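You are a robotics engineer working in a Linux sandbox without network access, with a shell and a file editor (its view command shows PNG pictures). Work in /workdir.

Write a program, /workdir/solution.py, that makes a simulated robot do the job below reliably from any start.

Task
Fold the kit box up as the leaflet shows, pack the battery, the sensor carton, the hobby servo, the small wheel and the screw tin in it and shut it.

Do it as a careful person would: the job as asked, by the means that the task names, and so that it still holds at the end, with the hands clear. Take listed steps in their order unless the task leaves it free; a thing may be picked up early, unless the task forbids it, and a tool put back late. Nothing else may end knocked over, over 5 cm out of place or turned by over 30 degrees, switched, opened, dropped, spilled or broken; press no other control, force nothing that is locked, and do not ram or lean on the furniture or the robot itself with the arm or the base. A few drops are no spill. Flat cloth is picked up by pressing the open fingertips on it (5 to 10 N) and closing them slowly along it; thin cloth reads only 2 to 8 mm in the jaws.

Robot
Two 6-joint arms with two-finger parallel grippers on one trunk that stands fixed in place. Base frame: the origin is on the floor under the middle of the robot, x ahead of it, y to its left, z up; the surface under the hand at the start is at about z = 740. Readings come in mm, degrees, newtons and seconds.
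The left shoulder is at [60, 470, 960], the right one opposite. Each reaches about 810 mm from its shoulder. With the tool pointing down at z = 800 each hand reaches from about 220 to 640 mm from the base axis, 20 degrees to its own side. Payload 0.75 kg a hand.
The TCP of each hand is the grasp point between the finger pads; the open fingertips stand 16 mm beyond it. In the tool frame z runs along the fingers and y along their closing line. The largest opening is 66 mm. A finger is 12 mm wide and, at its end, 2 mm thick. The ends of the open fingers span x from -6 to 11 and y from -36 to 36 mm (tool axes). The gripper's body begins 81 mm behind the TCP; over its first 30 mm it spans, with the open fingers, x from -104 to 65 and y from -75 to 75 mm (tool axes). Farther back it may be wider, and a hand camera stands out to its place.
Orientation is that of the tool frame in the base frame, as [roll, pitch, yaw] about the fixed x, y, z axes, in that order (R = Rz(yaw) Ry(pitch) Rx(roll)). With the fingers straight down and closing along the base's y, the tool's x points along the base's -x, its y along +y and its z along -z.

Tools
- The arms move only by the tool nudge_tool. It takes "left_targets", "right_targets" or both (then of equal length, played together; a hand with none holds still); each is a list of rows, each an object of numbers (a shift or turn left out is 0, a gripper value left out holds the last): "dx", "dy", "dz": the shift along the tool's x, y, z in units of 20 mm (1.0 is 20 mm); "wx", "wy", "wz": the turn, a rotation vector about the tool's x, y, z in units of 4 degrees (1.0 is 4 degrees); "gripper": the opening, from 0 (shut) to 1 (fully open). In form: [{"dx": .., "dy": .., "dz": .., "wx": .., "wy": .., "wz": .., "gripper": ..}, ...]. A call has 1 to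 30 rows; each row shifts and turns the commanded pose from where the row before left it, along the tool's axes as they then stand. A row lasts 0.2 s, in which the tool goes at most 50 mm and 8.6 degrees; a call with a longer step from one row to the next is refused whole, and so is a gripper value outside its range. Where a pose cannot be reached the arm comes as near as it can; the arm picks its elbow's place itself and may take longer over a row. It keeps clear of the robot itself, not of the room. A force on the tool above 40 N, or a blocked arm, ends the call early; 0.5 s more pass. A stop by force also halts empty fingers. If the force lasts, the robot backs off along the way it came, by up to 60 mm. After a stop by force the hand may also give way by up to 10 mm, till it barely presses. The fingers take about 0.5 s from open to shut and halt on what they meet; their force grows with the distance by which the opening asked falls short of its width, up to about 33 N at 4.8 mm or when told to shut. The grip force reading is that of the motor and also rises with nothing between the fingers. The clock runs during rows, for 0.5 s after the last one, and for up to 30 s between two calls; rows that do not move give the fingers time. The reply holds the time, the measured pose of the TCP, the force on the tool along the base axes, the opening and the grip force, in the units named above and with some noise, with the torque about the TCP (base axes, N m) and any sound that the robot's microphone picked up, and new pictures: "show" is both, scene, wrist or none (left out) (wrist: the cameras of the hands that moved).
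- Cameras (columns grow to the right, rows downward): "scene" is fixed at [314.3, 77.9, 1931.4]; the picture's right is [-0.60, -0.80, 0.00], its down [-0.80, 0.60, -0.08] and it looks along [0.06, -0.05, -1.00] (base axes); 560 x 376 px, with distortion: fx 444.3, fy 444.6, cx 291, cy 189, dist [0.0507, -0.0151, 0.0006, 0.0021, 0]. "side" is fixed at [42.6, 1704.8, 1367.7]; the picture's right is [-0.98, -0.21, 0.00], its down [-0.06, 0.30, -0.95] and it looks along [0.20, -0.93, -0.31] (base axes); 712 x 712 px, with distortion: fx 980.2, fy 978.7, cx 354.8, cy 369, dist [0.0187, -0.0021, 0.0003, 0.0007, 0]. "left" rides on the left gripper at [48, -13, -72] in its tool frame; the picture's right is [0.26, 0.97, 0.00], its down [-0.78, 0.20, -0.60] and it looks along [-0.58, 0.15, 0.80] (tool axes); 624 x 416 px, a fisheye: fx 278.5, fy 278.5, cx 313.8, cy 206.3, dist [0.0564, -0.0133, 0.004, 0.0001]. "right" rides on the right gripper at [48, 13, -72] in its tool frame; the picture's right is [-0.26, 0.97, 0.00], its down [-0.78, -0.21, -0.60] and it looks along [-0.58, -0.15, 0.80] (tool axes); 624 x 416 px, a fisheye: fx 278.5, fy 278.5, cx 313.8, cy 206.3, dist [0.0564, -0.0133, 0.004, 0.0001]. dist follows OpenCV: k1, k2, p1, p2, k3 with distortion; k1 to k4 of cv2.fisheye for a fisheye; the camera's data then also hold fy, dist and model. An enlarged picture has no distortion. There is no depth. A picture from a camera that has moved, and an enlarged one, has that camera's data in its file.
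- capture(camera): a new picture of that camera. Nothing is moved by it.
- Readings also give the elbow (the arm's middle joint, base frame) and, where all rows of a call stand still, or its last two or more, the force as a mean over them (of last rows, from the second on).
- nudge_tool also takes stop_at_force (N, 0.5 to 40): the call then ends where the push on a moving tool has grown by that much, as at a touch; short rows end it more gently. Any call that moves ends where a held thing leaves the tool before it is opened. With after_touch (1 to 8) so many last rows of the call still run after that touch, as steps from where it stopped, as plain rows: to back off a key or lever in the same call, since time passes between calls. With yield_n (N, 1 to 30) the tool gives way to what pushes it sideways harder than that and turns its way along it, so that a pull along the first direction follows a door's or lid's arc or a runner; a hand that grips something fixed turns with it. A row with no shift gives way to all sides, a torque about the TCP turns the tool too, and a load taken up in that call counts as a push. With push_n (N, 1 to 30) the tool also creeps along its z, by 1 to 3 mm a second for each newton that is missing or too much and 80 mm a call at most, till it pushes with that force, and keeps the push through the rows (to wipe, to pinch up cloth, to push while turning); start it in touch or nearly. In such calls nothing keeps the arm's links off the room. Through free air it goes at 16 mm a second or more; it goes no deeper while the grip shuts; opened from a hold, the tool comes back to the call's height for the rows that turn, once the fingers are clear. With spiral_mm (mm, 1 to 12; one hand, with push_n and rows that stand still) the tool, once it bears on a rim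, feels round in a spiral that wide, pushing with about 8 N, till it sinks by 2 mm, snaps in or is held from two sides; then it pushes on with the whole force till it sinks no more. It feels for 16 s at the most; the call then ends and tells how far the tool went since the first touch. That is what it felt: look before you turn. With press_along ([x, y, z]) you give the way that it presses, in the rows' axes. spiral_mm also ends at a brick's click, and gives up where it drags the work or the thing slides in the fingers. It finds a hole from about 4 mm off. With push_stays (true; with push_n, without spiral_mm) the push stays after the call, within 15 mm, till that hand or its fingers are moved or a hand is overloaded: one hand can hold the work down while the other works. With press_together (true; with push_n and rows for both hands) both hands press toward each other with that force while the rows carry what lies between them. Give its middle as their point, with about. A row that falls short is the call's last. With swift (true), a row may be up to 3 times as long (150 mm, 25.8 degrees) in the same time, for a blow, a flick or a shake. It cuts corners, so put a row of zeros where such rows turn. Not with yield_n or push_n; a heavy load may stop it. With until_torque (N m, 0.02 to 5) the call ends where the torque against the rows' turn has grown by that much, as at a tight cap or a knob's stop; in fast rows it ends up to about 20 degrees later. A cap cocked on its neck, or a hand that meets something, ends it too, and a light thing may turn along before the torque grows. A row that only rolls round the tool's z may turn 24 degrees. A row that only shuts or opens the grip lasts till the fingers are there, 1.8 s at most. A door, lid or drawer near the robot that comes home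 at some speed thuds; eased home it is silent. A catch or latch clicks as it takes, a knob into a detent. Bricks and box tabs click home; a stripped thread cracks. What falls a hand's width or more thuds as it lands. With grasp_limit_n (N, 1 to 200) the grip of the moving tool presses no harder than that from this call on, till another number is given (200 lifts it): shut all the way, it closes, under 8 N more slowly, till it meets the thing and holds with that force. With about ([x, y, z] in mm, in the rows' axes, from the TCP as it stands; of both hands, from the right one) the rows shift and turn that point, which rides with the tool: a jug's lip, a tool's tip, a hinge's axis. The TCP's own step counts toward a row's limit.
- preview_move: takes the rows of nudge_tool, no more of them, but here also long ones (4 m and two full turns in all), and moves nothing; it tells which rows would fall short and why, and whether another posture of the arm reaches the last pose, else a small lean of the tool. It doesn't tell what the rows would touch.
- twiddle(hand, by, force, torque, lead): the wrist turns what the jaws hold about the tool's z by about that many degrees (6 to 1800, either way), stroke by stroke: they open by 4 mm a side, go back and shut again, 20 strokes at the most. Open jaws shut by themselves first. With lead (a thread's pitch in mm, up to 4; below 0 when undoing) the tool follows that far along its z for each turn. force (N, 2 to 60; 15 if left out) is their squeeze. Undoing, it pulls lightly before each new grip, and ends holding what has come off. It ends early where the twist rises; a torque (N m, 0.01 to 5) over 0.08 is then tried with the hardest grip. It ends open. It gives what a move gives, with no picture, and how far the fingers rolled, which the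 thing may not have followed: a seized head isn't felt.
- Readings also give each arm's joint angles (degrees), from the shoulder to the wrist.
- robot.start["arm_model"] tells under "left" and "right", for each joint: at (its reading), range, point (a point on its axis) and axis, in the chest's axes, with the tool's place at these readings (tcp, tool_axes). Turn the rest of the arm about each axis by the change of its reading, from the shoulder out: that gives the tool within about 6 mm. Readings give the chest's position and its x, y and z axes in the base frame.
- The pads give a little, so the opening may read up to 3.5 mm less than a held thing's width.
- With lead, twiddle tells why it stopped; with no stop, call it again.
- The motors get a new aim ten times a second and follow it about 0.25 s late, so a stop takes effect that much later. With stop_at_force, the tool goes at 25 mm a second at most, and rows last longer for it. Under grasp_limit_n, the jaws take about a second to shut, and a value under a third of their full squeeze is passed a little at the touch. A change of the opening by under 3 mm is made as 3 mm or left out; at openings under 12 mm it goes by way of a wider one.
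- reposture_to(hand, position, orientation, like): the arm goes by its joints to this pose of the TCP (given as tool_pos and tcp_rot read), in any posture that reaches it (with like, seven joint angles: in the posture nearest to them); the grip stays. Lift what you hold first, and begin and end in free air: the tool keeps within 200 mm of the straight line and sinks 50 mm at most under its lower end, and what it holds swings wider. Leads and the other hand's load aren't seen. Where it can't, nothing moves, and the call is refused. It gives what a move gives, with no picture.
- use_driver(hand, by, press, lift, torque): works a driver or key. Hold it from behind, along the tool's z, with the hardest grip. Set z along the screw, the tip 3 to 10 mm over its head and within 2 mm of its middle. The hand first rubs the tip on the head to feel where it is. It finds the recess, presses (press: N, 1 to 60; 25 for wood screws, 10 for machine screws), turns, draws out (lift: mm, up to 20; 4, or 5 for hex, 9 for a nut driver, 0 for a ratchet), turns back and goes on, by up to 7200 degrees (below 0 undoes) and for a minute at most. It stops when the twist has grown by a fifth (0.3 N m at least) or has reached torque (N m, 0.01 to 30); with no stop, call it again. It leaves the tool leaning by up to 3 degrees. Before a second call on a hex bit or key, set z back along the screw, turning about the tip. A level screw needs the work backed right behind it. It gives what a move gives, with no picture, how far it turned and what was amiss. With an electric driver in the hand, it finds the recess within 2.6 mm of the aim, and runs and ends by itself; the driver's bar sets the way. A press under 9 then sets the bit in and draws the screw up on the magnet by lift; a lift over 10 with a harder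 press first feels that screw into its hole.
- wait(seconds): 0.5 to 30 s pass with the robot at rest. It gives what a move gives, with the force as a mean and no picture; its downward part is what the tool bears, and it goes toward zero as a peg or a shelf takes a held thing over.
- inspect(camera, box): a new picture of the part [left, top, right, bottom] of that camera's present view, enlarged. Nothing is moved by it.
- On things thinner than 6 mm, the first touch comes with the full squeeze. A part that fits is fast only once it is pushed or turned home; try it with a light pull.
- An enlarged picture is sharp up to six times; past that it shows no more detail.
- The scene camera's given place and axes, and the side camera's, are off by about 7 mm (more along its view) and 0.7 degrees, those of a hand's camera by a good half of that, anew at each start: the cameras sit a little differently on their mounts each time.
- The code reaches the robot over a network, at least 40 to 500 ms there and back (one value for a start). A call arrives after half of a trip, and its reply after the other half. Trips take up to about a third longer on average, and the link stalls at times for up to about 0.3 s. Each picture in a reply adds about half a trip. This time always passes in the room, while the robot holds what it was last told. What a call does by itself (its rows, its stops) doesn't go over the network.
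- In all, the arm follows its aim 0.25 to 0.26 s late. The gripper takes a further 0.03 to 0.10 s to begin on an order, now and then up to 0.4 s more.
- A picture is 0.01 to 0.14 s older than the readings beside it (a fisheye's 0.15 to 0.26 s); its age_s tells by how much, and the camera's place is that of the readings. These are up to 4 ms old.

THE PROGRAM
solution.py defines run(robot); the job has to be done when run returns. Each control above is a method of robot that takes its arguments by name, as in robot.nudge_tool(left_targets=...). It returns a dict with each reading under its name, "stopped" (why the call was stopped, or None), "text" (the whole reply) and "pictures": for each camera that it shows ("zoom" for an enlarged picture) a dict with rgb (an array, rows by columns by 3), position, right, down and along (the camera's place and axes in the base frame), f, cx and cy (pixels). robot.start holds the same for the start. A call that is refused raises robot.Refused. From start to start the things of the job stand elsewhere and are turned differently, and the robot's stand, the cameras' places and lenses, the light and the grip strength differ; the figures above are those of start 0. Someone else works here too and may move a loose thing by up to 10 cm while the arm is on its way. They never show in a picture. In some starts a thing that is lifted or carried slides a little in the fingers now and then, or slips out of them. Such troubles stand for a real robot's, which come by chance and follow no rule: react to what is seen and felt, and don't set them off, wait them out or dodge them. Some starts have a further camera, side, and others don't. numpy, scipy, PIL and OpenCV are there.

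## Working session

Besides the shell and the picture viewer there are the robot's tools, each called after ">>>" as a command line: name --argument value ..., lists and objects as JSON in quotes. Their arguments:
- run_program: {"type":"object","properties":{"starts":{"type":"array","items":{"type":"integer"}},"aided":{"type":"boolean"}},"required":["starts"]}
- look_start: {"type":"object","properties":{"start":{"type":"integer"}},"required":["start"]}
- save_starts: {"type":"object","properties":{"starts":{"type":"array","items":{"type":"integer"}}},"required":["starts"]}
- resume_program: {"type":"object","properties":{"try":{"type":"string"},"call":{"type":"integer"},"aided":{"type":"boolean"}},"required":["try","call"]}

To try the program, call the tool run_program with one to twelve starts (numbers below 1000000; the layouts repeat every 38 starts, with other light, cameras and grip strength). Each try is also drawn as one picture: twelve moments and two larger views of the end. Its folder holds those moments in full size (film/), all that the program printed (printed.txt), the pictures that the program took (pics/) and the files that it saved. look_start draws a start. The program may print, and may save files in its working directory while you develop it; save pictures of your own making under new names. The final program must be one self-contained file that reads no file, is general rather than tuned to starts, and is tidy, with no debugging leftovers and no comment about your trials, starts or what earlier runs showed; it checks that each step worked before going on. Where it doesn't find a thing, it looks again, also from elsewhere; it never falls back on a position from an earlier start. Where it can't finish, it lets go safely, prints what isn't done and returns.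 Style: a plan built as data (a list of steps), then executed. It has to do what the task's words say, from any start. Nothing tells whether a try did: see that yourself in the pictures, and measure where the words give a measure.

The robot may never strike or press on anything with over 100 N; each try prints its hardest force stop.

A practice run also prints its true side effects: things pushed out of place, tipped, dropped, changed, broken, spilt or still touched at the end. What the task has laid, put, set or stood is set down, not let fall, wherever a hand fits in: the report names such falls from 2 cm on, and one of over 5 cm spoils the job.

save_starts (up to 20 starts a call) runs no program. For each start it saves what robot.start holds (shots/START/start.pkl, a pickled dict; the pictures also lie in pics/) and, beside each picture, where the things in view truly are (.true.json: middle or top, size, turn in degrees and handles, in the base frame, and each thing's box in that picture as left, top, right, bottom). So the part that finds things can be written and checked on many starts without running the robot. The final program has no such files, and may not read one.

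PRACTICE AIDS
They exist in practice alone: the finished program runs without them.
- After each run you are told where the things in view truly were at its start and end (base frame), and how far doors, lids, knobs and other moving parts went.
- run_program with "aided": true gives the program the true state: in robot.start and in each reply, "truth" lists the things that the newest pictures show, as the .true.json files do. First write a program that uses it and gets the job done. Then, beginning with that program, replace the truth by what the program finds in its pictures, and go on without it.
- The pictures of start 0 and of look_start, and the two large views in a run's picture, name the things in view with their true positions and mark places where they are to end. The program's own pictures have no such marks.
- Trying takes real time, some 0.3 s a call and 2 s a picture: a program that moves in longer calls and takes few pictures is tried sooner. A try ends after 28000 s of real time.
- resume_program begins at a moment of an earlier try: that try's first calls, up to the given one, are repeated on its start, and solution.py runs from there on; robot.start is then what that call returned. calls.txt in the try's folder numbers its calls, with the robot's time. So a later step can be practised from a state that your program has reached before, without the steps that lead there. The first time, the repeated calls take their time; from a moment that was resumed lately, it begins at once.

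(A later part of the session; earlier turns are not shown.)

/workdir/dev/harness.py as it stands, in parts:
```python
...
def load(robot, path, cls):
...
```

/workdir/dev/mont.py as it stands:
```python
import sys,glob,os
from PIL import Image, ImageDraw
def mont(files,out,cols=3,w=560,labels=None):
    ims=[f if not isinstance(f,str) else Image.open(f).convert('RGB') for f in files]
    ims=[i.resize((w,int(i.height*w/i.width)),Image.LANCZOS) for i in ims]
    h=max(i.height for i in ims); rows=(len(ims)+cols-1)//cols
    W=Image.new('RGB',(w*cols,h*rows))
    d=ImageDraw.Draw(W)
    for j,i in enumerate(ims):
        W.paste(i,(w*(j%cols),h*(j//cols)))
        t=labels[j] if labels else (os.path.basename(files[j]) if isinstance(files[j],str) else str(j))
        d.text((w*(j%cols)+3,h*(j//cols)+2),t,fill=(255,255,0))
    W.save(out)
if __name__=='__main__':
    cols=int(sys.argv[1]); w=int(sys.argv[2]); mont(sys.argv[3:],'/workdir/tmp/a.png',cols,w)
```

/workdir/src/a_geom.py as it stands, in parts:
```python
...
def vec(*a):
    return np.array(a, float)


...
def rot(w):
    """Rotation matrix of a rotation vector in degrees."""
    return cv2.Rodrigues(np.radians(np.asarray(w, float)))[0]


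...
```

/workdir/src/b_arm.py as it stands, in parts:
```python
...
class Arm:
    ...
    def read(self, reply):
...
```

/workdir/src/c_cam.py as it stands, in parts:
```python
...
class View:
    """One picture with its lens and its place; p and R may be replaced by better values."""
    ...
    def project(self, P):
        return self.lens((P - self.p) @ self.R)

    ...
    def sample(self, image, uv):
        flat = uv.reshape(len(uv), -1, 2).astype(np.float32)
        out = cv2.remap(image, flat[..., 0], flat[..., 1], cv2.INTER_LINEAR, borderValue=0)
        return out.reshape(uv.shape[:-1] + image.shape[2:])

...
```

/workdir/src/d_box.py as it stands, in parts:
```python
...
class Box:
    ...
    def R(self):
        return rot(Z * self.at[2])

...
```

>>> run_program --starts '[1,7,9,16,21,29,32,37]' --aided true

```text
start 1: the program ran to its end; ended at 50 s after 20 calls; force stops 0; side effects: none; picture: runs/054_start1/film.png
truly, at the start (base frame, mm): kit box middle [373.0, 34.0, 741.0], turned 168.0 degrees; battery middle [309.0, 475.0, 749.0], turned -81.0 degrees; kit box inside top [372.0, 32.0, 743.0], turned 168.0 degrees; sensor carton middle [578.0, 318.0, 750.0], turned 172.0 degrees; hobby servo middle [338.0, 389.0, 750.0], turned -110.0 degrees; small wheel middle [364.0, -425.0, 750.0], turned -38.0 degrees; screw tin middle [546.0, -292.0, 750.0], turned 117.0 degrees; kit box right front ear middle [283.0, 178.0, 741.0], turned to -0.0 degrees (shut 90.0, open 0.0); kit box right back ear middle [232.0, -62.0, 741.0], turned to 0.0 degrees (shut 90.0, open 0.0); kit box back wall middle [347.0, -87.0, 741.0], turned to -0.0 degrees (shut 90.0, open 0.0); kit box front wall middle [398.0, 154.0, 741.0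], turned to -0.0 degrees (shut 90.0, open 0.0); kit box wall top middle [404.0, 184.0, 741.0], turned to -0.0 degrees (shut 90.0, open 0.0); kit box inner wall middle [411.0, 212.0, 741.0], turned to -0.0 degrees (shut 90.0, open 0.0); kit box right side middle [257.0, 58.0, 741.0], turned to 0.0 degrees (shut 90.0, open 0.0); kit box right lid wing middle [216.0, -183.0, 741.0], turned to 0.0 degrees (shut 90.0, open 0.0); kit box lid middle [323.0, -202.0, 741.0], turned to 0.0 degrees (shut 90.0, open 0.0)
truly, at the end (base frame, mm): kit box middle [373.0, 34.0, 741.0], turned 168.0 degrees; battery middle [309.0, 475.0, 749.0], turned -81.0 degrees; kit box inside top [372.0, 32.0, 743.0], turned 168.0 degrees; sensor carton middle [578.0, 318.0, 750.0], turned 172.0 degrees; hobby servo middle [338.0, 389.0, 750.0], turned -110.0 degrees; small wheel middle [364.0, -425.0, 750.0], turned -38.0 degrees; screw tin middle [546.0, -292.0, 750.0], turned 117.0 degrees; kit box left lid wing middle [428.0, -228.0, 741.0], turned to 0.0 degrees (shut 90.0, open 0.0); kit box inner wall middle [411.0, 212.0, 741.0], turned to -0.0 degrees (shut 90.0, open 0.0); kit box left back ear middle [463.0, -110.0, 741.0], turned to 0.0 degrees (shut 90.0, open 0.0); duct tape middle [740.0, -410.0, 764.0], turned -80.0 degrees; kit box wall top middle [404.0, 184.0, 741.0], turned to -0.0 degrees (shut 90.0, open 0.0); kit box right front ear middle [283.0, 178.0, 741.0], turned to -0.0 degrees (shut 90.0, open 0.0); kit box lid middle [323.0, -202.0, 741.0], turned to 0.0 degrees (shut 90.0, open 0.0); kit box front wall middle [398.0, 154.0, 741.0], turned to -0.0 degrees (shut 90.0, open 0.0); kit box lid flap middle [299.0, -313.0, 741.0], turned to 0.0 degrees (shut 90.0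, open 0.0)
truly, parts that move: kit box right front ear turns from 90 (shut) to 0 (open) degrees: -0 at the start, -0 to -0 on the way, -0 at the end; kit box right back ear turns from 90 (shut) to 0 (open) degrees: 0 at the start, 0 to 0 on the way, 0 at the end; kit box back wall turns from 90 (shut) to 0 (open) degrees: -0 at the start, -0 to -0 on the way, -0 at the end; kit box front wall turns from 90 (shut) to 0 (open) degrees: -0 at the start, -0 to -0 on the way, -0 at the end; kit box wall top turns from 90 (shut) to 0 (open) degrees: -0 at the start, -0 to -0 on the way, -0 at the end; kit box inner wall turns from 90 (shut) to 0 (open) degrees: -0 at the start, -0 to -0 on the way, -0 at the end; kit box right side turns from 90 (shut) to 0 (open) degrees: 0 at the start, 0 to 0 on the way, 0 at the end; kit box right lid wing turns from 90 (shut) to 0 (open) degrees: 0 at the start, 0 to 0 on the way, 0 at the end

start 7: the program ran to its end; ended at 51 s after 20 calls; force stops 0; side effects: none; picture: runs/054_start7/film.png
truly, at the start (base frame, mm): kit box middle [349.0, 122.0, 741.0], turned 161.0 degrees; battery middle [258.0, 368.0, 749.0], turned 19.0 degrees; kit box inside top [348.0, 121.0, 743.0], turned 161.0 degrees; sensor carton middle [585.0, 357.0, 750.0], turned 173.0 degrees; hobby servo middle [459.0, 443.0, 750.0], turned -152.0 degrees; small wheel middle [549.0, -320.0, 750.0], turned 83.0 degrees; screw tin middle [580.0, -233.0, 750.0], turned 5.0 degrees; kit box wall top middle [398.0, 267.0, 741.0], turned to -0.0 degrees (shut 90.0, open 0.0); kit box front wall middle [388.0, 239.0, 741.0], turned to -0.0 degrees (shut 90.0, open 0.0); kit box inner wall middle [407.0, 295.0, 741.0], turned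 to -0.0 degrees (shut 90.0, open 0.0); kit box right front ear middle [276.0, 276.0, 741.0], turned to -0.0 degrees (shut 90.0, open 0.0); kit box back wall middle [310.0, 5.0, 741.0], turned to -0.0 degrees (shut 90.0, open 0.0); kit box lid middle [272.0, -106.0, 741.0], turned to 0.0 degrees (shut 90.0, open 0.0); kit box right back ear middle [198.0, 44.0, 741.0], turned to 0.0 degrees (shut 90.0, open 0.0); kit box right side middle [237.0, 160.0, 741.0], turned to 0.0 degrees (shut 90.0, open 0.0); kit box left front ear middle [500.0, 200.0, 741.0], turned to -0.0 degrees (shut 90.0, open 0.0)
truly, at the end (base frame, mm): kit box middle [349.0, 122.0, 741.0], turned 161.0 degrees; battery middle [258.0, 368.0, 749.0], turned 19.0 degrees; kit box inside top [348.0, 121.0, 743.0], turned 161.0 degrees; sensor carton middle [585.0, 357.0, 750.0], turned 173.0 degrees; hobby servo middle [459.0, 443.0, 750.0], turned -152.0 degrees; small wheel middle [549.0, -320.0, 750.0], turned 83.0 degrees; screw tin middle [580.0, -233.0, 750.0], turned 5.0 degrees; kit box inner wall middle [407.0, 295.0, 741.0], turned to -0.0 degrees (shut 90.0, open 0.0); kit box wall top middle [398.0, 267.0, 741.0], turned to -0.0 degrees (shut 90.0, open 0.0); duct tape middle [740.0, -360.0, 764.0], turned -80.0 degrees; kit box left lid wing middle [373.0, -144.0, 741.0], turned to 0.0 degrees (shut 90.0, open 0.0); kit box front wall middle [388.0, 239.0, 741.0], turned to -0.0 degrees (shut 90.0, open 0.0); kit box right front ear middle [276.0, 276.0, 741.0], turned to -0.0 degrees (shut 90.0, open 0.0); kit box left front ear middle [500.0, 200.0, 741.0], turned to -0.0 degrees (shut 90.0, open 0.0); kit box left back ear middle [422.0, -32.0, 741.0], turned to 0.0 degrees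 (shut 90.0, open 0.0); parts bin middle [700.0, 520.0, 802.0], turned -94.0 degrees
truly, parts that move: kit box wall top turns from 90 (shut) to 0 (open) degrees: -0 at the start, -0 to -0 on the way, -0 at the end; kit box front wall turns from 90 (shut) to 0 (open) degrees: -0 at the start, -0 to -0 on the way, -0 at the end; kit box inner wall turns from 90 (shut) to 0 (open) degrees: -0 at the start, -0 to -0 on the way, -0 at the end; kit box right front ear turns from 90 (shut) to 0 (open) degrees: -0 at the start, -0 to -0 on the way, -0 at the end; kit box back wall turns from 90 (shut) to 0 (open) degrees: -0 at the start, -0 to -0 on the way, -0 at the end; kit box lid turns from 90 (shut) to 0 (open) degrees: 0 at the start, 0 to 0 on the way, 0 at the end; kit box right back ear turns from 90 (shut) to 0 (open) degrees: 0 at the start, 0 to 0 on the way, 0 at the end; kit box right side turns from 90 (shut) to 0 (open) degrees: 0 at the start, 0 to 0 on the way, 0 at the end

start 9: the program ran to its end; ended at 60 s after 20 calls; force stops 0; side effects: none; picture: runs/054_start9/film.png
truly, at the start (base frame, mm): kit box middle [416.0, 80.0, 741.0], turned -166.0 degrees; battery middle [313.0, 374.0, 749.0], turned 152.0 degrees; kit box inside top [417.0, 78.0, 743.0], turned -166.0 degrees; sensor carton middle [431.0, 493.0, 750.0], turned 56.0 degrees; hobby servo middle [337.0, 461.0, 750.0], turned 13.0 degrees; small wheel middle [352.0, -392.0, 750.0], turned 137.0 degrees; screw tin middle [471.0, -357.0, 750.0], turned -153.0 degrees; kit box inner wall middle [374.0, 257.0, 741.0], turned to -0.0 degrees (shut 90.0, open 0.0); kit box wall top middle [381.0, 229.0, 741.0], turned to -0.0 degrees (shut 90.0, open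 0.0); kit box front wall middle [388.0, 200.0, 741.0], turned to -0.0 degrees (shut 90.0, open 0.0); kit box right back ear middle [330.0, -67.0, 741.0], turned to 0.0 degrees (shut 90.0, open 0.0); kit box right side middle [302.0, 52.0, 741.0], turned to 0.0 degrees (shut 90.0, open 0.0); kit box right front ear middle [273.0, 171.0, 741.0], turned to -0.0 degrees (shut 90.0, open 0.0); kit box left front ear middle [503.0, 227.0, 741.0], turned to -0.0 degrees (shut 90.0, open 0.0); kit box back wall middle [445.0, -40.0, 741.0], turned to -0.0 degrees (shut 90.0, open 0.0); kit box right lid wing middle [369.0, -183.0, 741.0], turned to 0.0 degrees (shut 90.0, open 0.0)
truly, at the end (base frame, mm): kit box middle [416.0, 80.0, 741.0], turned -166.0 degrees; battery middle [313.0, 374.0, 749.0], turned 152.0 degrees; kit box inside top [417.0, 78.0, 743.0], turned -166.0 degrees; sensor carton middle [431.0, 493.0, 750.0], turned 56.0 degrees; hobby servo middle [337.0, 461.0, 750.0], turned 13.0 degrees; small wheel middle [352.0, -392.0, 750.0], turned 137.0 degrees; screw tin middle [471.0, -357.0, 750.0], turned -153.0 degrees; kit box lid flap middle [499.0, -265.0, 741.0], turned to 0.0 degrees (shut 90.0, open 0.0); kit box right lid wing middle [369.0, -183.0, 741.0], turned to 0.0 degrees (shut 90.0, open 0.0); kit box lid middle [473.0, -155.0, 741.0], turned to 0.0 degrees (shut 90.0, open 0.0); kit box inner wall middle [374.0, 257.0, 741.0], turned to -0.0 degrees (shut 90.0, open 0.0); kit box wall top middle [381.0, 229.0, 741.0], turned to -0.0 degrees (shut 90.0, open 0.0); kit box left lid wing middle [579.0, -133.0, 741.0], turned to 0.0 degrees (shut 90.0, open 0.0); kit box front wall middle [388.0, 200.0, 741.0], turned to -0.0 degrees (shut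 90.0, open 0.0); kit box left front ear middle [503.0, 227.0, 741.0], turned to -0.0 degrees (shut 90.0, open 0.0); kit box right front ear middle [273.0, 171.0, 741.0], turned to -0.0 degrees (shut 90.0, open 0.0)
truly, parts that move: kit box inner wall turns from 90 (shut) to 0 (open) degrees: -0 at the start, -0 to -0 on the way, -0 at the end; kit box wall top turns from 90 (shut) to 0 (open) degrees: -0 at the start, -0 to -0 on the way, -0 at the end; kit box front wall turns from 90 (shut) to 0 (open) degrees: -0 at the start, -0 to -0 on the way, -0 at the end; kit box right back ear turns from 90 (shut) to 0 (open) degrees: 0 at the start, 0 to 0 on the way, 0 at the end; kit box right side turns from 90 (shut) to 0 (open) degrees: 0 at the start, 0 to 0 on the way, 0 at the end; kit box right front ear turns from 90 (shut) to 0 (open) degrees: -0 at the start, -0 to -0 on the way, -0 at the end; kit box left front ear turns from 90 (shut) to 0 (open) degrees: -0 at the start, -0 to -0 on the way, -0 at the end; kit box back wall turns from 90 (shut) to 0 (open) degrees: -0 at the start, -0 to -0 on the way, -0 at the end

start 16: the program ran to its end; ended at 50 s after 20 calls; force stops 0; side effects: none; picture: runs/054_start16/film.png
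truly, at the start (base frame, mm): kit box middle [474.0, -54.0, 741.0], turned 4.0 degrees; battery middle [458.0, 367.0, 749.0], turned 6.0 degrees; kit box inside top [474.0, -53.0, 743.0], turned 4.0 degrees; sensor carton middle [593.0, 356.0, 750.0], turned -173.0 degrees; hobby servo middle [351.0, 405.0, 750.0], turned -38.0 degrees; small wheel middle [423.0, -364.0, 750.0], turned -20.0 degrees; screw tin middle [615.0, -302.0, 750.0], turned -137.0 degrees; kit box left lid wing middle [348.0, 182.0, 741.0], turned to 0.0 degrees (shut 90.0, open 0.0); kit box lid middle [456.0, 186.0, 741.0], turned to 0.0 degrees (shut 90.0, open 0.0); kit box lid flap middle [447.0, 299.0, 741.0], turned to 0.0 degrees (shut 90.0, open 0.0); kit box left side middle [356.0, -63.0, 741.0], turned to 0.0 degrees (shut 90.0, open 0.0); kit box left back ear middle [347.0, 59.0, 741.0], turned to 0.0 degrees (shut 90.0, open 0.0); kit box left front ear middle [366.0, -186.0, 741.0], turned to -0.0 degrees (shut 90.0, open 0.0); kit box back wall middle [465.0, 69.0, 741.0], turned to -0.0 degrees (shut 90.0, open 0.0); kit box right lid wing middle [563.0, 198.0, 741.0], turned to 0.0 degrees (shut 90.0, open 0.0); kit box front wall middle [484.0, -177.0, 741.0], turned to -0.0 degrees (shut 90.0, open 0.0)
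truly, at the end (base frame, mm): kit box middle [474.0, -54.0, 741.0], turned 4.0 degrees; battery middle [458.0, 367.0, 749.0], turned 6.0 degrees; kit box inside top [474.0, -53.0, 743.0], turned 4.0 degrees; sensor carton middle [593.0, 356.0, 750.0], turned -173.0 degrees; hobby servo middle [351.0, 405.0, 750.0], turned -38.0 degrees; small wheel middle [423.0, -364.0, 750.0], turned -20.0 degrees; screw tin middle [615.0, -302.0, 750.0], turned -137.0 degrees; kit box inner wall middle [488.0, -236.0, 741.0], turned to -0.0 degrees (shut 90.0, open 0.0); kit box right front ear middle [601.0, -168.0, 741.0], turned to -0.0 degrees (shut 90.0, open 0.0); kit box lid flap middle [447.0, 299.0, 741.0], turned to 0.0 degrees (shut 90.0, open 0.0); kit box wall top middle [486.0, -207.0, 741.0], turned to -0.0 degrees (shut 90.0, open 0.0); kit box front wall middle [484.0, -177.0, 741.0], turned to -0.0 degrees (shut 90.0, open 0.0); kit box left lid wing middle [348.0, 182.0, 741.0], turned to 0.0 degrees (shut 90.0, open 0.0); kit box lid middle [456.0, 186.0, 741.0], turned to 0.0 degrees (shut 90.0, open 0.0); duct tape middle [840.0, -410.0, 764.0], turned -80.0 degrees; kit box right side middle [592.0, -45.0, 741.0], turned to 0.0 degrees (shut 90.0, open 0.0)
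truly, parts that move: kit box left lid wing turns from 90 (shut) to 0 (open) degrees: 0 at the start, 0 to 0 on the way, 0 at the end; kit box lid turns from 90 (shut) to 0 (open) degrees: 0 at the start, 0 to 0 on the way, 0 at the end; kit box lid flap turns from 90 (shut) to 0 (open) degrees: 0 at the start, 0 to 0 on the way, 0 at the end; kit box left side turns from 90 (shut) to 0 (open) degrees: 0 at the start, 0 to 0 on the way, 0 at the end; kit box left back ear turns from 90 (shut) to 0 (open) degrees: 0 at the start, 0 to 0 on the way, 0 at the end; kit box left front ear turns from 90 (shut) to 0 (open) degrees: -0 at the start, -0 to -0 on the way, -0 at the end; kit box back wall turns from 90 (shut) to 0 (open) degrees: -0 at the start, -0 to -0 on the way, -0 at the end; kit box right lid wing turns from 90 (shut) to 0 (open) degrees: 0 at the start, 0 to 0 on the way, 0 at the end

start 21: the program ran to its end; ended at 50 s after 20 calls; force stops 0; side effects: none; picture: runs/054_start21/film.png
truly, at the start (base frame, mm): kit box middle [330.0, 4.0, 741.0], turned -176.0 degrees; battery middle [435.0, 346.0, 749.0], turned 144.0 degrees; kit box inside top [330.0, 2.0, 743.0], turned -176.0 degrees; sensor carton middle [283.0, 450.0, 750.0], turned -53.0 degrees; hobby servo middle [291.0, 320.0, 750.0], turned -127.0 degrees; small wheel middle [457.0, -415.0, 750.0], turned -125.0 degrees; screw tin middle [259.0, -491.0, 750.0], turned 169.0 degrees; kit box left front ear middle [438.0, 135.0, 741.0], turned to -0.0 degrees (shut 90.0, open 0.0); kit box inner wall middle [316.0, 186.0, 741.0], turned to -0.0 degrees (shut 90.0, open 0.0); kit box wall top middle [318.0, 157.0, 741.0], turned to -0.0 degrees (shut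 90.0, open 0.0); kit box front wall middle [321.0, 127.0, 741.0], turned to -0.0 degrees (shut 90.0, open 0.0); kit box back wall middle [340.0, -119.0, 741.0], turned to -0.0 degrees (shut 90.0, open 0.0); kit box left back ear middle [458.0, -109.0, 741.0], turned to 0.0 degrees (shut 90.0, open 0.0); kit box right back ear middle [222.0, -127.0, 741.0], turned to 0.0 degrees (shut 90.0, open 0.0); kit box left side middle [448.0, 13.0, 741.0], turned to 0.0 degrees (shut 90.0, open 0.0); kit box right side middle [212.0, -5.0, 741.0], turned to 0.0 degrees (shut 90.0, open 0.0)
truly, at the end (base frame, mm): kit box middle [330.0, 4.0, 741.0], turned -176.0 degrees; battery middle [435.0, 346.0, 749.0], turned 144.0 degrees; kit box inside top [330.0, 2.0, 743.0], turned -176.0 degrees; sensor carton middle [283.0, 450.0, 750.0], turned -53.0 degrees; hobby servo middle [291.0, 320.0, 750.0], turned -127.0 degrees; small wheel middle [457.0, -415.0, 750.0], turned -125.0 degrees; screw tin middle [259.0, -491.0, 750.0], turned 169.0 degrees; kit box inner wall middle [316.0, 186.0, 741.0], turned to -0.0 degrees (shut 90.0, open 0.0); kit box wall top middle [318.0, 157.0, 741.0], turned to -0.0 degrees (shut 90.0, open 0.0); kit box lid flap middle [358.0, -350.0, 741.0], turned to 0.0 degrees (shut 90.0, open 0.0); kit box front wall middle [321.0, 127.0, 741.0], turned to -0.0 degrees (shut 90.0, open 0.0); kit box right front ear middle [203.0, 117.0, 741.0], turned to -0.0 degrees (shut 90.0, open 0.0); kit box left front ear middle [438.0, 135.0, 741.0], turned to -0.0 degrees (shut 90.0, open 0.0); kit box right lid wing middle [242.0, -248.0, 741.0], turned to 0.0 degrees (shut 90.0, open 0.0); kit box lid middle [349.0, -237.0, 741.0], turned to 0.0 degrees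 (shut 90.0, open 0.0); kit box left lid wing middle [457.0, -232.0, 741.0], turned to 0.0 degrees (shut 90.0, open 0.0)
truly, parts that move: kit box left front ear turns from 90 (shut) to 0 (open) degrees: -0 at the start, -0 to -0 on the way, -0 at the end; kit box inner wall turns from 90 (shut) to 0 (open) degrees: -0 at the start, -0 to -0 on the way, -0 at the end; kit box wall top turns from 90 (shut) to 0 (open) degrees: -0 at the start, -0 to -0 on the way, -0 at the end; kit box front wall turns from 90 (shut) to 0 (open) degrees: -0 at the start, -0 to -0 on the way, -0 at the end; kit box back wall turns from 90 (shut) to 0 (open) degrees: -0 at the start, -0 to -0 on the way, -0 at the end; kit box left back ear turns from 90 (shut) to 0 (open) degrees: 0 at the start, 0 to 0 on the way, 0 at the end; kit box right back ear turns from 90 (shut) to 0 (open) degrees: 0 at the start, 0 to 0 on the way, 0 at the end; kit box left side turns from 90 (shut) to 0 (open) degrees: 0 at the start, 0 to 0 on the way, 0 at the end

start 29: the program ran to its end; ended at 53 s after 20 calls; force stops 0; side effects: none; picture: runs/054_start29/film.png
truly, at the start (base frame, mm): kit box middle [427.0, 59.0, 741.0], turned -175.0 degrees; battery middle [477.0, 355.0, 749.0], turned 21.0 degrees; kit box inside top [428.0, 57.0, 743.0], turned -175.0 degrees; sensor carton middle [601.0, 319.0, 750.0], turned 172.0 degrees; hobby servo middle [730.0, 236.0, 750.0], turned -24.0 degrees; small wheel middle [432.0, -441.0, 750.0], turned 69.0 degrees; screw tin middle [313.0, -299.0, 750.0], turned -54.0 degrees; kit box right lid wing middle [342.0, -195.0, 741.0], turned to 0.0 degrees (shut 90.0, open 0.0); kit box lid middle [450.0, -182.0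, 741.0], turned to 0.0 degrees (shut 90.0, open 0.0); kit box right back ear middle [321.0, -74.0, 741.0], turned to 0.0 degrees (shut 90.0, open 0.0); kit box back wall middle [439.0, -64.0, 741.0], turned to -0.0 degrees (shut 90.0, open 0.0); kit box inner wall middle [411.0, 240.0, 741.0], turned to -0.0 degrees (shut 90.0, open 0.0); kit box wall top middle [413.0, 211.0, 741.0], turned to -0.0 degrees (shut 90.0, open 0.0); kit box front wall middle [416.0, 181.0, 741.0], turned to -0.0 degrees (shut 90.0, open 0.0); kit box lid flap middle [460.0, -295.0, 741.0], turned to 0.0 degrees (shut 90.0, open 0.0); kit box left lid wing middle [557.0, -175.0, 741.0], turned to 0.0 degrees (shut 90.0, open 0.0)
truly, at the end (base frame, mm): kit box middle [427.0, 59.0, 741.0], turned -175.0 degrees; battery middle [477.0, 355.0, 749.0], turned 21.0 degrees; kit box inside top [428.0, 57.0, 743.0], turned -175.0 degrees; sensor carton middle [601.0, 319.0, 750.0], turned 172.0 degrees; hobby servo middle [730.0, 236.0, 750.0], turned -24.0 degrees; small wheel middle [432.0, -441.0, 750.0], turned 69.0 degrees; screw tin middle [313.0, -299.0, 750.0], turned -54.0 degrees; kit box left front ear middle [534.0, 191.0, 741.0], turned to -0.0 degrees (shut 90.0, open 0.0); kit box right lid wing middle [342.0, -195.0, 741.0], turned to 0.0 degrees (shut 90.0, open 0.0); kit box lid flap middle [460.0, -295.0, 741.0], turned to 0.0 degrees (shut 90.0, open 0.0); kit box inner wall middle [411.0, 240.0, 741.0], turned to -0.0 degrees (shut 90.0, open 0.0); kit box lid middle [450.0, -182.0, 741.0], turned to 0.0 degrees (shut 90.0, open 0.0); kit box wall top middle [413.0, 211.0, 741.0], turned to -0.0 degrees (shut 90.0, open 0.0); kit box front wall middle [416.0, 181.0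, 741.0], turned to -0.0 degrees (shut 90.0, open 0.0); kit box left side middle [545.0, 69.0, 741.0], turned to 0.0 degrees (shut 90.0, open 0.0); kit box right back ear middle [321.0, -74.0, 741.0], turned to 0.0 degrees (shut 90.0, open 0.0)
truly, parts that move: kit box right lid wing turns from 90 (shut) to 0 (open) degrees: 0 at the start, 0 to 0 on the way, 0 at the end; kit box lid turns from 90 (shut) to 0 (open) degrees: 0 at the start, 0 to 0 on the way, 0 at the end; kit box right back ear turns from 90 (shut) to 0 (open) degrees: 0 at the start, 0 to 0 on the way, 0 at the end; kit box back wall turns from 90 (shut) to 0 (open) degrees: -0 at the start, -0 to -0 on the way, -0 at the end; kit box inner wall turns from 90 (shut) to 0 (open) degrees: -0 at the start, -0 to -0 on the way, -0 at the end; kit box wall top turns from 90 (shut) to 0 (open) degrees: -0 at the start, -0 to -0 on the way, -0 at the end; kit box front wall turns from 90 (shut) to 0 (open) degrees: -0 at the start, -0 to -0 on the way, -0 at the end; kit box lid flap turns from 90 (shut) to 0 (open) degrees: 0 at the start, 0 to 0 on the way, 0 at the end

start 32: the program ran to its end; ended at 59 s after 20 calls; force stops 0; side effects: none; picture: runs/054_start32/film.png
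truly, at the start (base frame, mm): kit box middle [373.0, 77.0, 741.0], turned 150.0 degrees; battery middle [381.0, 442.0, 749.0], turned -167.0 degrees; kit box inside top [372.0, 75.0, 743.0], turned 150.0 degrees; sensor carton middle [504.0, 413.0, 750.0], turned -152.0 degrees; hobby servo middle [245.0, 517.0, 750.0], turned 53.0 degrees; small wheel middle [346.0, -332.0, 750.0], turned 93.0 degrees; screw tin middle [429.0, -372.0, 750.0], turned 171.0 degrees; kit box back wall middle [310.0, -30.0, 741.0], turned to -0.0 degrees (shut 90.0, open 0.0); kit box right back ear middle [209.0, 31.0, 741.0], turned to 0.0 degrees (shut 90.0, open 0.0); kit box lid middle [251.0, -131.0, 741.0], turned to 0.0 degrees (shut 90.0, open 0.0); kit box left back ear middle [412.0, -89.0, 741.0], turned to 0.0 degrees (shut 90.0, open 0.0); kit box right side middle [271.0, 137.0, 741.0], turned to 0.0 degrees (shut 90.0, open 0.0); kit box right lid wing middle [156.0, -80.0, 741.0], turned to 0.0 degrees (shut 90.0, open 0.0); kit box right front ear middle [333.0, 242.0, 741.0], turned to -0.0 degrees (shut 90.0, open 0.0); kit box left lid wing middle [342.0, -189.0, 741.0], turned to 0.0 degrees (shut 90.0, open 0.0); kit box left side middle [475.0, 17.0, 741.0], turned to -0.0 degrees (shut 90.0, open 0.0)
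truly, at the end (base frame, mm): kit box middle [373.0, 77.0, 741.0], turned 150.0 degrees; battery middle [381.0, 442.0, 749.0], turned -167.0 degrees; kit box inside top [372.0, 75.0, 743.0], turned 150.0 degrees; sensor carton middle [504.0, 413.0, 750.0], turned -152.0 degrees; hobby servo middle [245.0, 517.0, 750.0], turned 53.0 degrees; small wheel middle [346.0, -332.0, 750.0], turned 93.0 degrees; screw tin middle [429.0, -372.0, 750.0], turned 171.0 degrees; kit box left lid wing middle [342.0, -189.0, 741.0], turned to 0.0 degrees (shut 90.0, open 0.0); kit box lid flap middle [193.0, -229.0, 741.0], turned to 0.0 degrees (shut 90.0, open 0.0); kit box left back ear middle [412.0, -89.0, 741.0], turned to 0.0 degrees (shut 90.0, open 0.0); kit box right front ear middle [333.0, 242.0, 741.0], turned to -0.0 degrees (shut 90.0, open 0.0); duct tape middle [740.0, -360.0, 764.0], turned -80.0 degrees; kit box lid middle [251.0, -131.0, 741.0], turned to 0.0 degrees (shut 90.0, open 0.0); kit box inner wall middle [465.0, 234.0, 741.0], turned to -0.0 degrees (shut 90.0, open 0.0); kit box back wall middle [310.0, -30.0, 741.0], turned to -0.0 degrees (shut 90.0, open 0.0); kit box wall top middle [450.0, 209.0, 741.0], turned to -0.0 degrees (shut 90.0, open 0.0)
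truly, parts that move: kit box back wall turns from 90 (shut) to 0 (open) degrees: -0 at the start, -0 to -0 on the way, -0 at the end; kit box right back ear turns from 90 (shut) to 0 (open) degrees: 0 at the start, 0 to 0 on the way, 0 at the end; kit box lid turns from 90 (shut) to 0 (open) degrees: 0 at the start, 0 to 0 on the way, 0 at the end; kit box left back ear turns from 90 (shut) to 0 (open) degrees: 0 at the start, 0 to 0 on the way, 0 at the end; kit box right side turns from 90 (shut) to 0 (open) degrees: 0 at the start, 0 to 0 on the way, 0 at the end; kit box right lid wing turns from 90 (shut) to 0 (open) degrees: 0 at the start, 0 to 0 on the way, 0 at the end; kit box right front ear turns from 90 (shut) to 0 (open) degrees: -0 at the start, -0 to -0 on the way, -0 at the end; kit box left lid wing turns from 90 (shut) to 0 (open) degrees: 0 at the start, 0 to 0 on the way, 0 at the end

start 37: the program ran to its end; ended at 62 s after 20 calls; force stops 0; side effects: none; picture: runs/054_start37/film.png
truly, at the start (base frame, mm): kit box middle [394.0, -15.0, 741.0], turned 145.0 degrees; battery middle [263.0, 417.0, 749.0], turned 176.0 degrees; kit box inside top [393.0, -16.0, 743.0], turned 145.0 degrees; sensor carton middle [386.0, 287.0, 750.0], turned -95.0 degrees; hobby servo middle [245.0, 219.0, 750.0], turned 108.0 degrees; small wheel middle [344.0, -450.0, 750.0], turned 125.0 degrees; screw tin middle [489.0, -290.0, 750.0], turned 71.0 degrees; kit box back wall middle [324.0, -116.0, 741.0], turned to -0.0 degrees (shut 90.0, open 0.0); kit box left back ear middle [422.0, -182.0, 741.0], turned to 0.0 degrees (shut 90.0, open 0.0); kit box lid middle [257.0, -213.0, 741.0], turned to 0.0 degrees (shut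 90.0, open 0.0); kit box right back ear middle [227.0, -49.0, 741.0], turned to 0.0 degrees (shut 90.0, open 0.0); kit box right front ear middle [366.0, 153.0, 741.0], turned to -0.0 degrees (shut 90.0, open 0.0); kit box right side middle [297.0, 52.0, 741.0], turned to 0.0 degrees (shut 90.0, open 0.0); kit box left lid wing middle [344.0, -277.0, 741.0], turned to 0.0 degrees (shut 90.0, open 0.0); kit box left side middle [492.0, -82.0, 741.0], turned to 0.0 degrees (shut 90.0, open 0.0); kit box right lid wing middle [166.0, -155.0, 741.0], turned to 0.0 degrees (shut 90.0, open 0.0)
truly, at the end (base frame, mm): kit box middle [394.0, -15.0, 741.0], turned 145.0 degrees; battery middle [263.0, 417.0, 749.0], turned 176.0 degrees; kit box inside top [393.0, -16.0, 743.0], turned 145.0 degrees; sensor carton middle [386.0, 287.0, 750.0], turned -95.0 degrees; hobby servo middle [245.0, 219.0, 750.0], turned 108.0 degrees; small wheel middle [344.0, -450.0, 750.0], turned 125.0 degrees; screw tin middle [489.0, -290.0, 750.0], turned 71.0 degrees; kit box left back ear middle [422.0, -182.0, 741.0], turned to 0.0 degrees (shut 90.0, open 0.0); kit box right front ear middle [366.0, 153.0, 741.0], turned to -0.0 degrees (shut 90.0, open 0.0); kit box left lid wing middle [344.0, -277.0, 741.0], turned to 0.0 degrees (shut 90.0, open 0.0); kit box right side middle [297.0, 52.0, 741.0], turned to 0.0 degrees (shut 90.0, open 0.0); kit box left side middle [492.0, -82.0, 741.0], turned to 0.0 degrees (shut 90.0, open 0.0); kit box back wall middle [324.0, -116.0, 741.0], turned to -0.0 degrees (shut 90.0, open 0.0); kit box lid middle [257.0, -213.0, 741.0], turned to 0.0 degrees (shut 90.0, open 0.0); kit box front wall middle [464.0, 87.0, 741.0], turned to -0.0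 degrees (shut 90.0, open 0.0); kit box wall top middle [481.0, 112.0, 741.0], turned to -0.0 degrees (shut 90.0, open 0.0)
truly, parts that move: kit box back wall turns from 90 (shut) to 0 (open) degrees: -0 at the start, -0 to -0 on the way, -0 at the end; kit box left back ear turns from 90 (shut) to 0 (open) degrees: 0 at the start, 0 to 0 on the way, 0 at the end; kit box lid turns from 90 (shut) to 0 (open) degrees: 0 at the start, 0 to 0 on the way, 0 at the end; kit box right back ear turns from 90 (shut) to 0 (open) degrees: 0 at the start, 0 to 0 on the way, 0 at the end; kit box right front ear turns from 90 (shut) to 0 (open) degrees: -0 at the start, -0 to -0 on the way, -0 at the end; kit box right side turns from 90 (shut) to 0 (open) degrees: 0 at the start, 0 to 0 on the way, 0 at the end; kit box left lid wing turns from 90 (shut) to 0 (open) degrees: 0 at the start, 0 to 0 on the way, 0 at the end; kit box left side turns from 90 (shut) to 0 (open) degrees: 0 at the start, 0 to 0 on the way, 0 at the end
```

```bash
cd /workdir; ls runs | tail -8; for d in $(ls -d runs/* | tail -8); do echo $d; grep -v '^   res' $d/out.txt | cut -c1-150 | awk 'NR==2||NR==5||NR>5' | grep -v '^[1-4] ' ; done
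```

```text
054_start1
054_start16
054_start21
054_start29
054_start32
054_start37
054_start7
054_start9
runs/054_start1
[ 69.2 -19.8 113.1  -0.2  86.8 159.2] [ 150.6  230.  1028.9]
(375, 560, 3) 511.6
0 left 133 miss [12.3 12.5  0.2  1.  -0.4 -1.6]
0 right 169 miss [18.2 10.6 -5.8 -1.2  4.9  2.6]
cal 0.1260635661154687 [368.4  34.7 166.8]
5 left 118 miss [ 1.6 -3.4 -0.4  0.1 -0.2  0.1]
5 right 99 miss [-0.8 -2.1 -0.6 -0.   0.2 -0.3]
cal 0.7225147122227737 [369.1  33.5 167.4]
left [ 0.9  0.3 -1.3 -1.4  1.1  2.1] [ 0.   0.1  0.8  1.3 -0.9  0. ] [-0.2  0.4 -0.6] [-4.6  0.4  3.6  0.1  0.2  0. ]
right [-1.6  0.2 -0.7  3.5  3.7  0.6] [ 0.  -0.2  1.3  0.4 -1.7  0. ] [ 0.2 -0.4 -0. ] [ 1.8 -3.4  1.9 -0.4  0.1  0.3]
[369.1  33.5 167.4] box [373.0, 34.0, 741.0] 168.0
runs/054_start16
[ 69.  -19.7 113.    0.2  87.  158.8] [ 149.8  230.1 1028.8]
(375, 560, 3) 361.2
0 left 248 miss [13.6 20.9  0.8 -1.6  0.6 -3. ]
0 right 243 miss [ 2.4 20.1 -1.2  0.9 -1.7 -0.1]
cal 0.07193698284752176 [468.  -55.6   4.2]
5 left 93 miss [-0.8 -1.1 -1.3  0.2 -0.2 -0. ]
5 right 97 miss [-0.4 -1.7 -0.4 -0.1 -0.2 -0. ]
cal 0.4695668090712367 [470.1 -55.6   4. ]
left [ 0.7  0.1 -0.6 -1.5  0.7  2.2] [ 0.  -0.   1.2 -0.9 -0.1  0. ] [-0.1 -0.5 -0.2] [ 0.4 -0.8  4.2 -0.1 -0.1 -0.1]
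right [-0.4  0.5 -0.9  0.6  2.   1.5] [ 0.   0.1  0.5  2.  -1.3  0. ] [0.1 0.5 0.3] [-0.4  5.7 -6.1 -0.2 -0.1 -0. ]
[470.1 -55.6   4. ] box [474.0, -54.0, 741.0] 4.0
runs/054_start21
[ 69.1 -19.7 113.    0.1  87.1 159. ] [ 149.8  230.6 1029.2]
(375, 560, 3) 450.5
0 left 135 miss [ 0.4 -5.9  0.6 -1.6 -0.   1.8]
0 right 152 miss [ 0.9 -4.9 -3.4  3.1  2.4  4.5]
cal 0.7405384489009047 [332.2  -1.  185.2]
5 left 96 miss [-2.7  1.  -1.6 -0.5 -0.1  0.3]
5 right 112 miss [ 4.  -0.9  0.4  0.3  1.8  0.3]
cal 0.4675114712544099 [334.9   3.9 184. ]
left [-0.1 -0.2 -0.5  0.6 -1.5 -2.1] [ 0.   0.1  1.6 -0.   1.1  0. ] [-0.2  0.5  0.1] [-1.6  1.1  2.8 -0.1  0.3  0. ]
right [-1.7 -0.1 -0.4  4.   0.   1.8] [ 0.   0.2  0.8  0.9 -1.   0. ] [ 0.2 -0.5  0.2] [-0.2 -0.6 -1.8 -0.3 -0.3 -0.2]
[334.9   3.9 184. ] box [330.0, 4.0, 741.0] -176.0
runs/054_start29
[ 69.4 -19.7 112.8   0.   87.1 159.5] [ 149.4  229.5 1029.7]
(375, 560, 3) 452.6
0 left 218 miss [12.3 -5.6  2.9  0.  -1.6  0.4]
0 right 181 miss [ 6.3  4.5 -0.5  1.4 -0.9  4.8]
cal 0.2997442363155363 [439.9  54.9 185.2]
5 left 96 miss [-1.2 -2.  -2.1  0.4 -0.6  0.3]
5 right 81 miss [-1.2  0.5 -2.8  0.5 -0.4 -0.2]
cal 0.4786576654285657 [431.9  59.8 185.6]
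left [ 0.4  0.2 -0.6 -1.6 -0.8  2.1] [ 0.   0.1  0.7 -0.8  0.4  0. ] [ 0.  -0.3 -0.1] [ 1.7  2.4 -1.  -0.1  0.   0.4]
right [ 0.2  0.1 -0.8  0.3 -1.5  3.4] [ 0.   0.2  1.   1.4 -0.9  0. ] [0.  0.3 0.6] [-4.1 -5.   1.4  0.1 -0.3 -0.6]
[431.9  59.8 185.6] box [427.0, 59.0, 741.0] -175.0
runs/054_start32
[ 69.1 -19.6 113.    0.1  87.1 159.2] [ 149.6  230.  1028.3]
(375, 560, 3) 555.6
0 left 178 miss [19.8  8.1  0.3  0.8  1.5 -2.6]
0 right 124 miss [21.8  6.7 -0.7 -2.4  0.1 -0.6]
cal 0.3309966977867178 [378.7  73.7 148.5]
5 left 138 miss [ 2.7 -1.  -2.2  0.2  0.3 -0.1]
5 right 51 miss [ 1.6 -1.2 -3.8  0.9  1.2 -0.4]
cal 0.5977963858272375 [367.   76.5 149.6]
left [ 0.3  0.1 -0.6 -0.4  1.9  2.6] [ 0.   0.1  1.2  0.3 -0.5  0. ] [ 0.1 -0.  -0.1] [3.1 0.6 4.7 0.  0.1 0.1]
right [ 0.3  0.6 -1.1 -0.1  2.2 -0.2] [ 0.  -0.2  1.4  0.5  1.5  0. ] [-0.   0.   0.3] [-3.3 -0.1  4.  -0.  -0.1 -0. ]
[367.   76.5 149.6] box [373.0, 77.0, 741.0] 150.0
runs/054_start37
[ 69.3 -19.8 113.1  -0.2  86.9 159.4] [ 150.1  230.2 1029.1]
(375, 560, 3) 470.7
0 left 168 miss [-7.4  0.4  3.1  2.2 -0.  -1.8]
0 right 155 miss [-7.7  6.6  1.1 -1.8 -0.3  0.7]
cal 0.10488233541278862 [390.9 -15.8 145.3]
5 left 103 miss [ 0.9 -2.2 -1.7 -0.2  0.1  0. ]
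5 right 74 miss [-1.8 -1.7 -2.2  0.4 -0.1 -0.1]
cal 0.5802955826421787 [392.  -13.8 145.4]
left [ 0.9  0.3 -1.  -2.1  0.8  2.2] [ 0.   0.2  1.1 -0.1  0.3  0. ] [-0.  -0.4 -0.2] [-0.4 -1.1 -0.6  0.3 -0.3 -0.3]
right [ 0.3  0.8 -0.9 -0.3  1.2  1.6] [ 0.  -0.5  1.3  0.9  0.4  0. ] [0.  0.4 0.5] [ 1.2 -0.7 -1.6  0.5 -0.5  0.1]
[392.  -13.8 145.4] box [394.0, -15.0, 741.0] 145.0
runs/054_start7
[ 69.1 -19.8 113.    0.2  86.9 158.8] [ 150.   230.  1029.3]
(375, 560, 3) 520.9
0 left 159 miss [11.8  0.2  6.1  2.5 -3.4  2.9]
0 right 133 miss [15.8  5.6 -1.1  0.3  0.8 -2.9]
cal 0.11528471706446018 [352.4 122.7 160.6]
5 left 125 miss [ 0.4 -1.   0.2  0.4 -0.  -0.1]
5 right 62 miss [-3.1 -1.8 -2.   0.7 -0.  -0.4]
cal 0.514021421586108 [353.5 123.2 160.9]
left [ 1.5  0.6 -0.7 -3.9 -2.  -1.2] [ 0.  -0.2  1.2 -1.3  0.2  0. ] [-0.1 -0.4 -0.2] [ 0.1  3.3 -4.  -0.3 -0.4 -0.2]
right [-0.1  0.5 -0.6  0.8 -0.1 -2.3] [ 0.  -0.2  0.1 -0.   1.9  0. ] [0.1 0.4 0.1] [ 3.3  0.8 -6.7 -0.2 -0.2  0.1]
[353.5 123.2 160.9] box [349.0, 122.0, 741.0] 161.0
runs/054_start9
[ 69.1 -19.9 113.2   0.3  86.7 159.2] [ 149.   229.9 1028.8]
(375, 560, 3) 342.4
0 left 196 miss [-9.1  1.3  5.2  1.4 -4.7  1.4]
0 right 252 miss [-5.4  6.1 -1.3  2.7 -0.6 -3.1]
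cal 0.07395733438028661 [421.4  84.4 192.5]
5 left 117 miss [ 0.  -1.9  0.3 -0.  -0.2  0.3]
5 right 90 miss [-0.4  1.  -2.2  0.5  0.4 -0. ]
cal 0.7247716351742655 [421.7  82.7 193.9]
left [ 1.5  0.7 -1.1 -5.1 -1.   0.9] [ 0.  -0.1  1.2  1.2  1.6  0. ] [-0.1 -0.4 -0.6] [-2.   1.   2.1  0.   0.2 -0.1]
right [-0.3  0.1 -1.1  2.  -1.6 -3.7] [0.  0.4 1.1 1.5 0.6 0. ] [0.1 0.4 0.6] [ 2.8  2.2 -0.6  0.1 -0.1 -0.7]
[421.7  82.7 193.9] box [416.0, 80.0, 741.0] -166.0
```

```bash
cd /workdir && python3 dev/mont.py 3 500 runs/054_start{1,7,9,16,21,29,32,37}/p_scene.jpg runs/054_start1/p_zoom.jpg && cp tmp/a.png tmp/b.png; python3 - <<'EOF'
import glob,sys
sys.path.insert(0,'/workdir/dev'); from mont import mont
from PIL import Image
ims=[]
for s in (1,9,21,32):
    fs=sorted(glob.glob(f'/workdir/runs/054_start{s}/o*.jpg'))
    for f in fs: ims.append(Image.open(f).crop((170,20,450,260)))
mont(ims,'/workdir/tmp/a.png',10,180)
EOF
```

```text
(no output)
```

View /workdir/tmp/b.png

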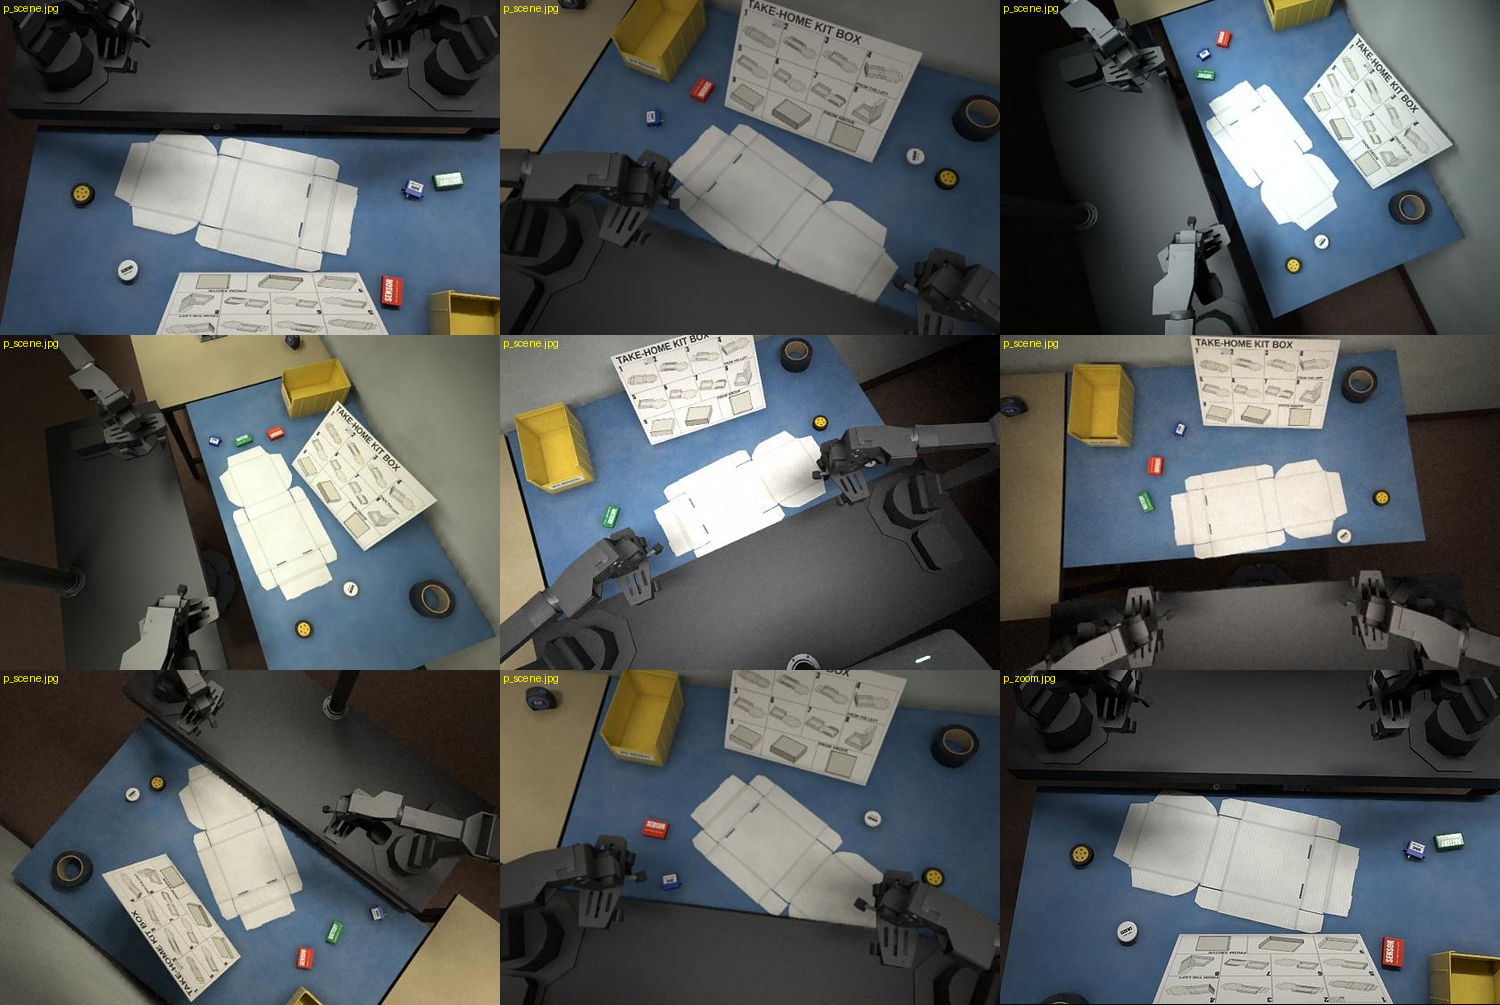

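View /workdir/tmp/a.png

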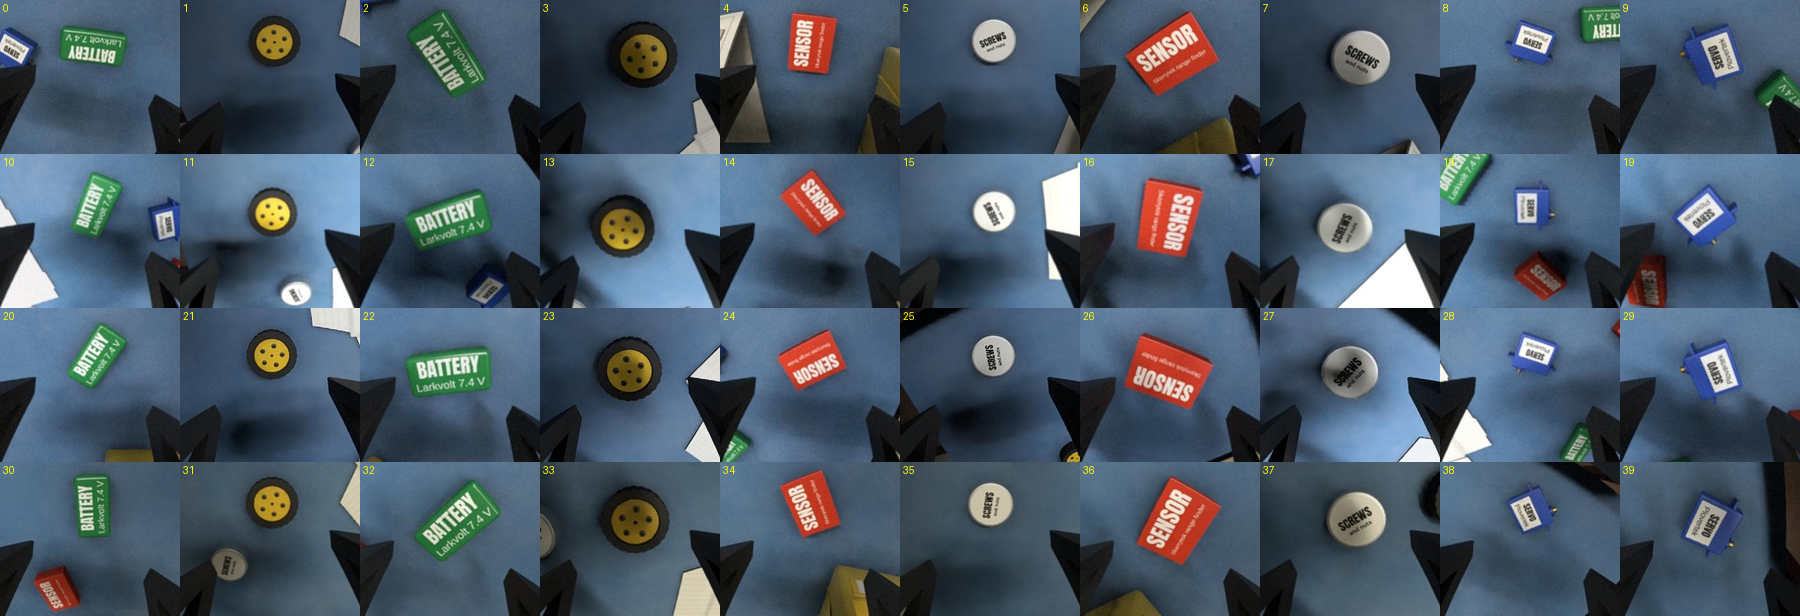

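```bash
cd /workdir && cat > dev/off.py <<'EOF'
import sys, pickle, glob, json, os, time, numpy as np, cv2
sys.path.insert(0, '/workdir/dev'); import util
for f in sorted(glob.glob('/workdir/src/[a-f]_*.py')): exec(open(f).read())
np.set_printoptions(precision=1, suppress=True, linewidth=200)
def hand_shots():
    for f in sorted(glob.glob('/workdir/runs/054_*/k*.pkl')):
        pic, v, T = pickle.load(open(f, 'rb'))
        if v is None: continue
        view = View(pic); view.p, view.R = v[1]['p'], v[1]['R']
        yield f, view, os.path.basename(f)[5:-4].replace('_', ' '), T
EOF
python3 - <<'EOF'
exec(open('/workdir/dev/off.py').read())
rows={}
for f,v,n,T in hand_shots():
    c=np.array(T[n]['centre']); R=rot(Z*T[n]['yaw'])
    s=np.arange(-45,45,.4); g=np.stack(np.broadcast_arrays(s[None],-s[:,None],0*s[None]),-1)@R.T+vec(c[0],c[1],760)
    im=v.sample(v.rgb,v.project(g)); im=(255*(im/255)**.7).astype('u1').copy()
    for k in range(-40,41,10):
        j=int((k+45)/.4); im[j,:6]=255; im[:6,j]=255
    rows.setdefault(n,[]).append(im)
m=np.vstack([np.hstack(r[1::2][:7]) for r in rows.values()]); cv2.imwrite('/workdir/tmp/a.png',m[...,::-1])
EOF
```

```text
(no output)
```

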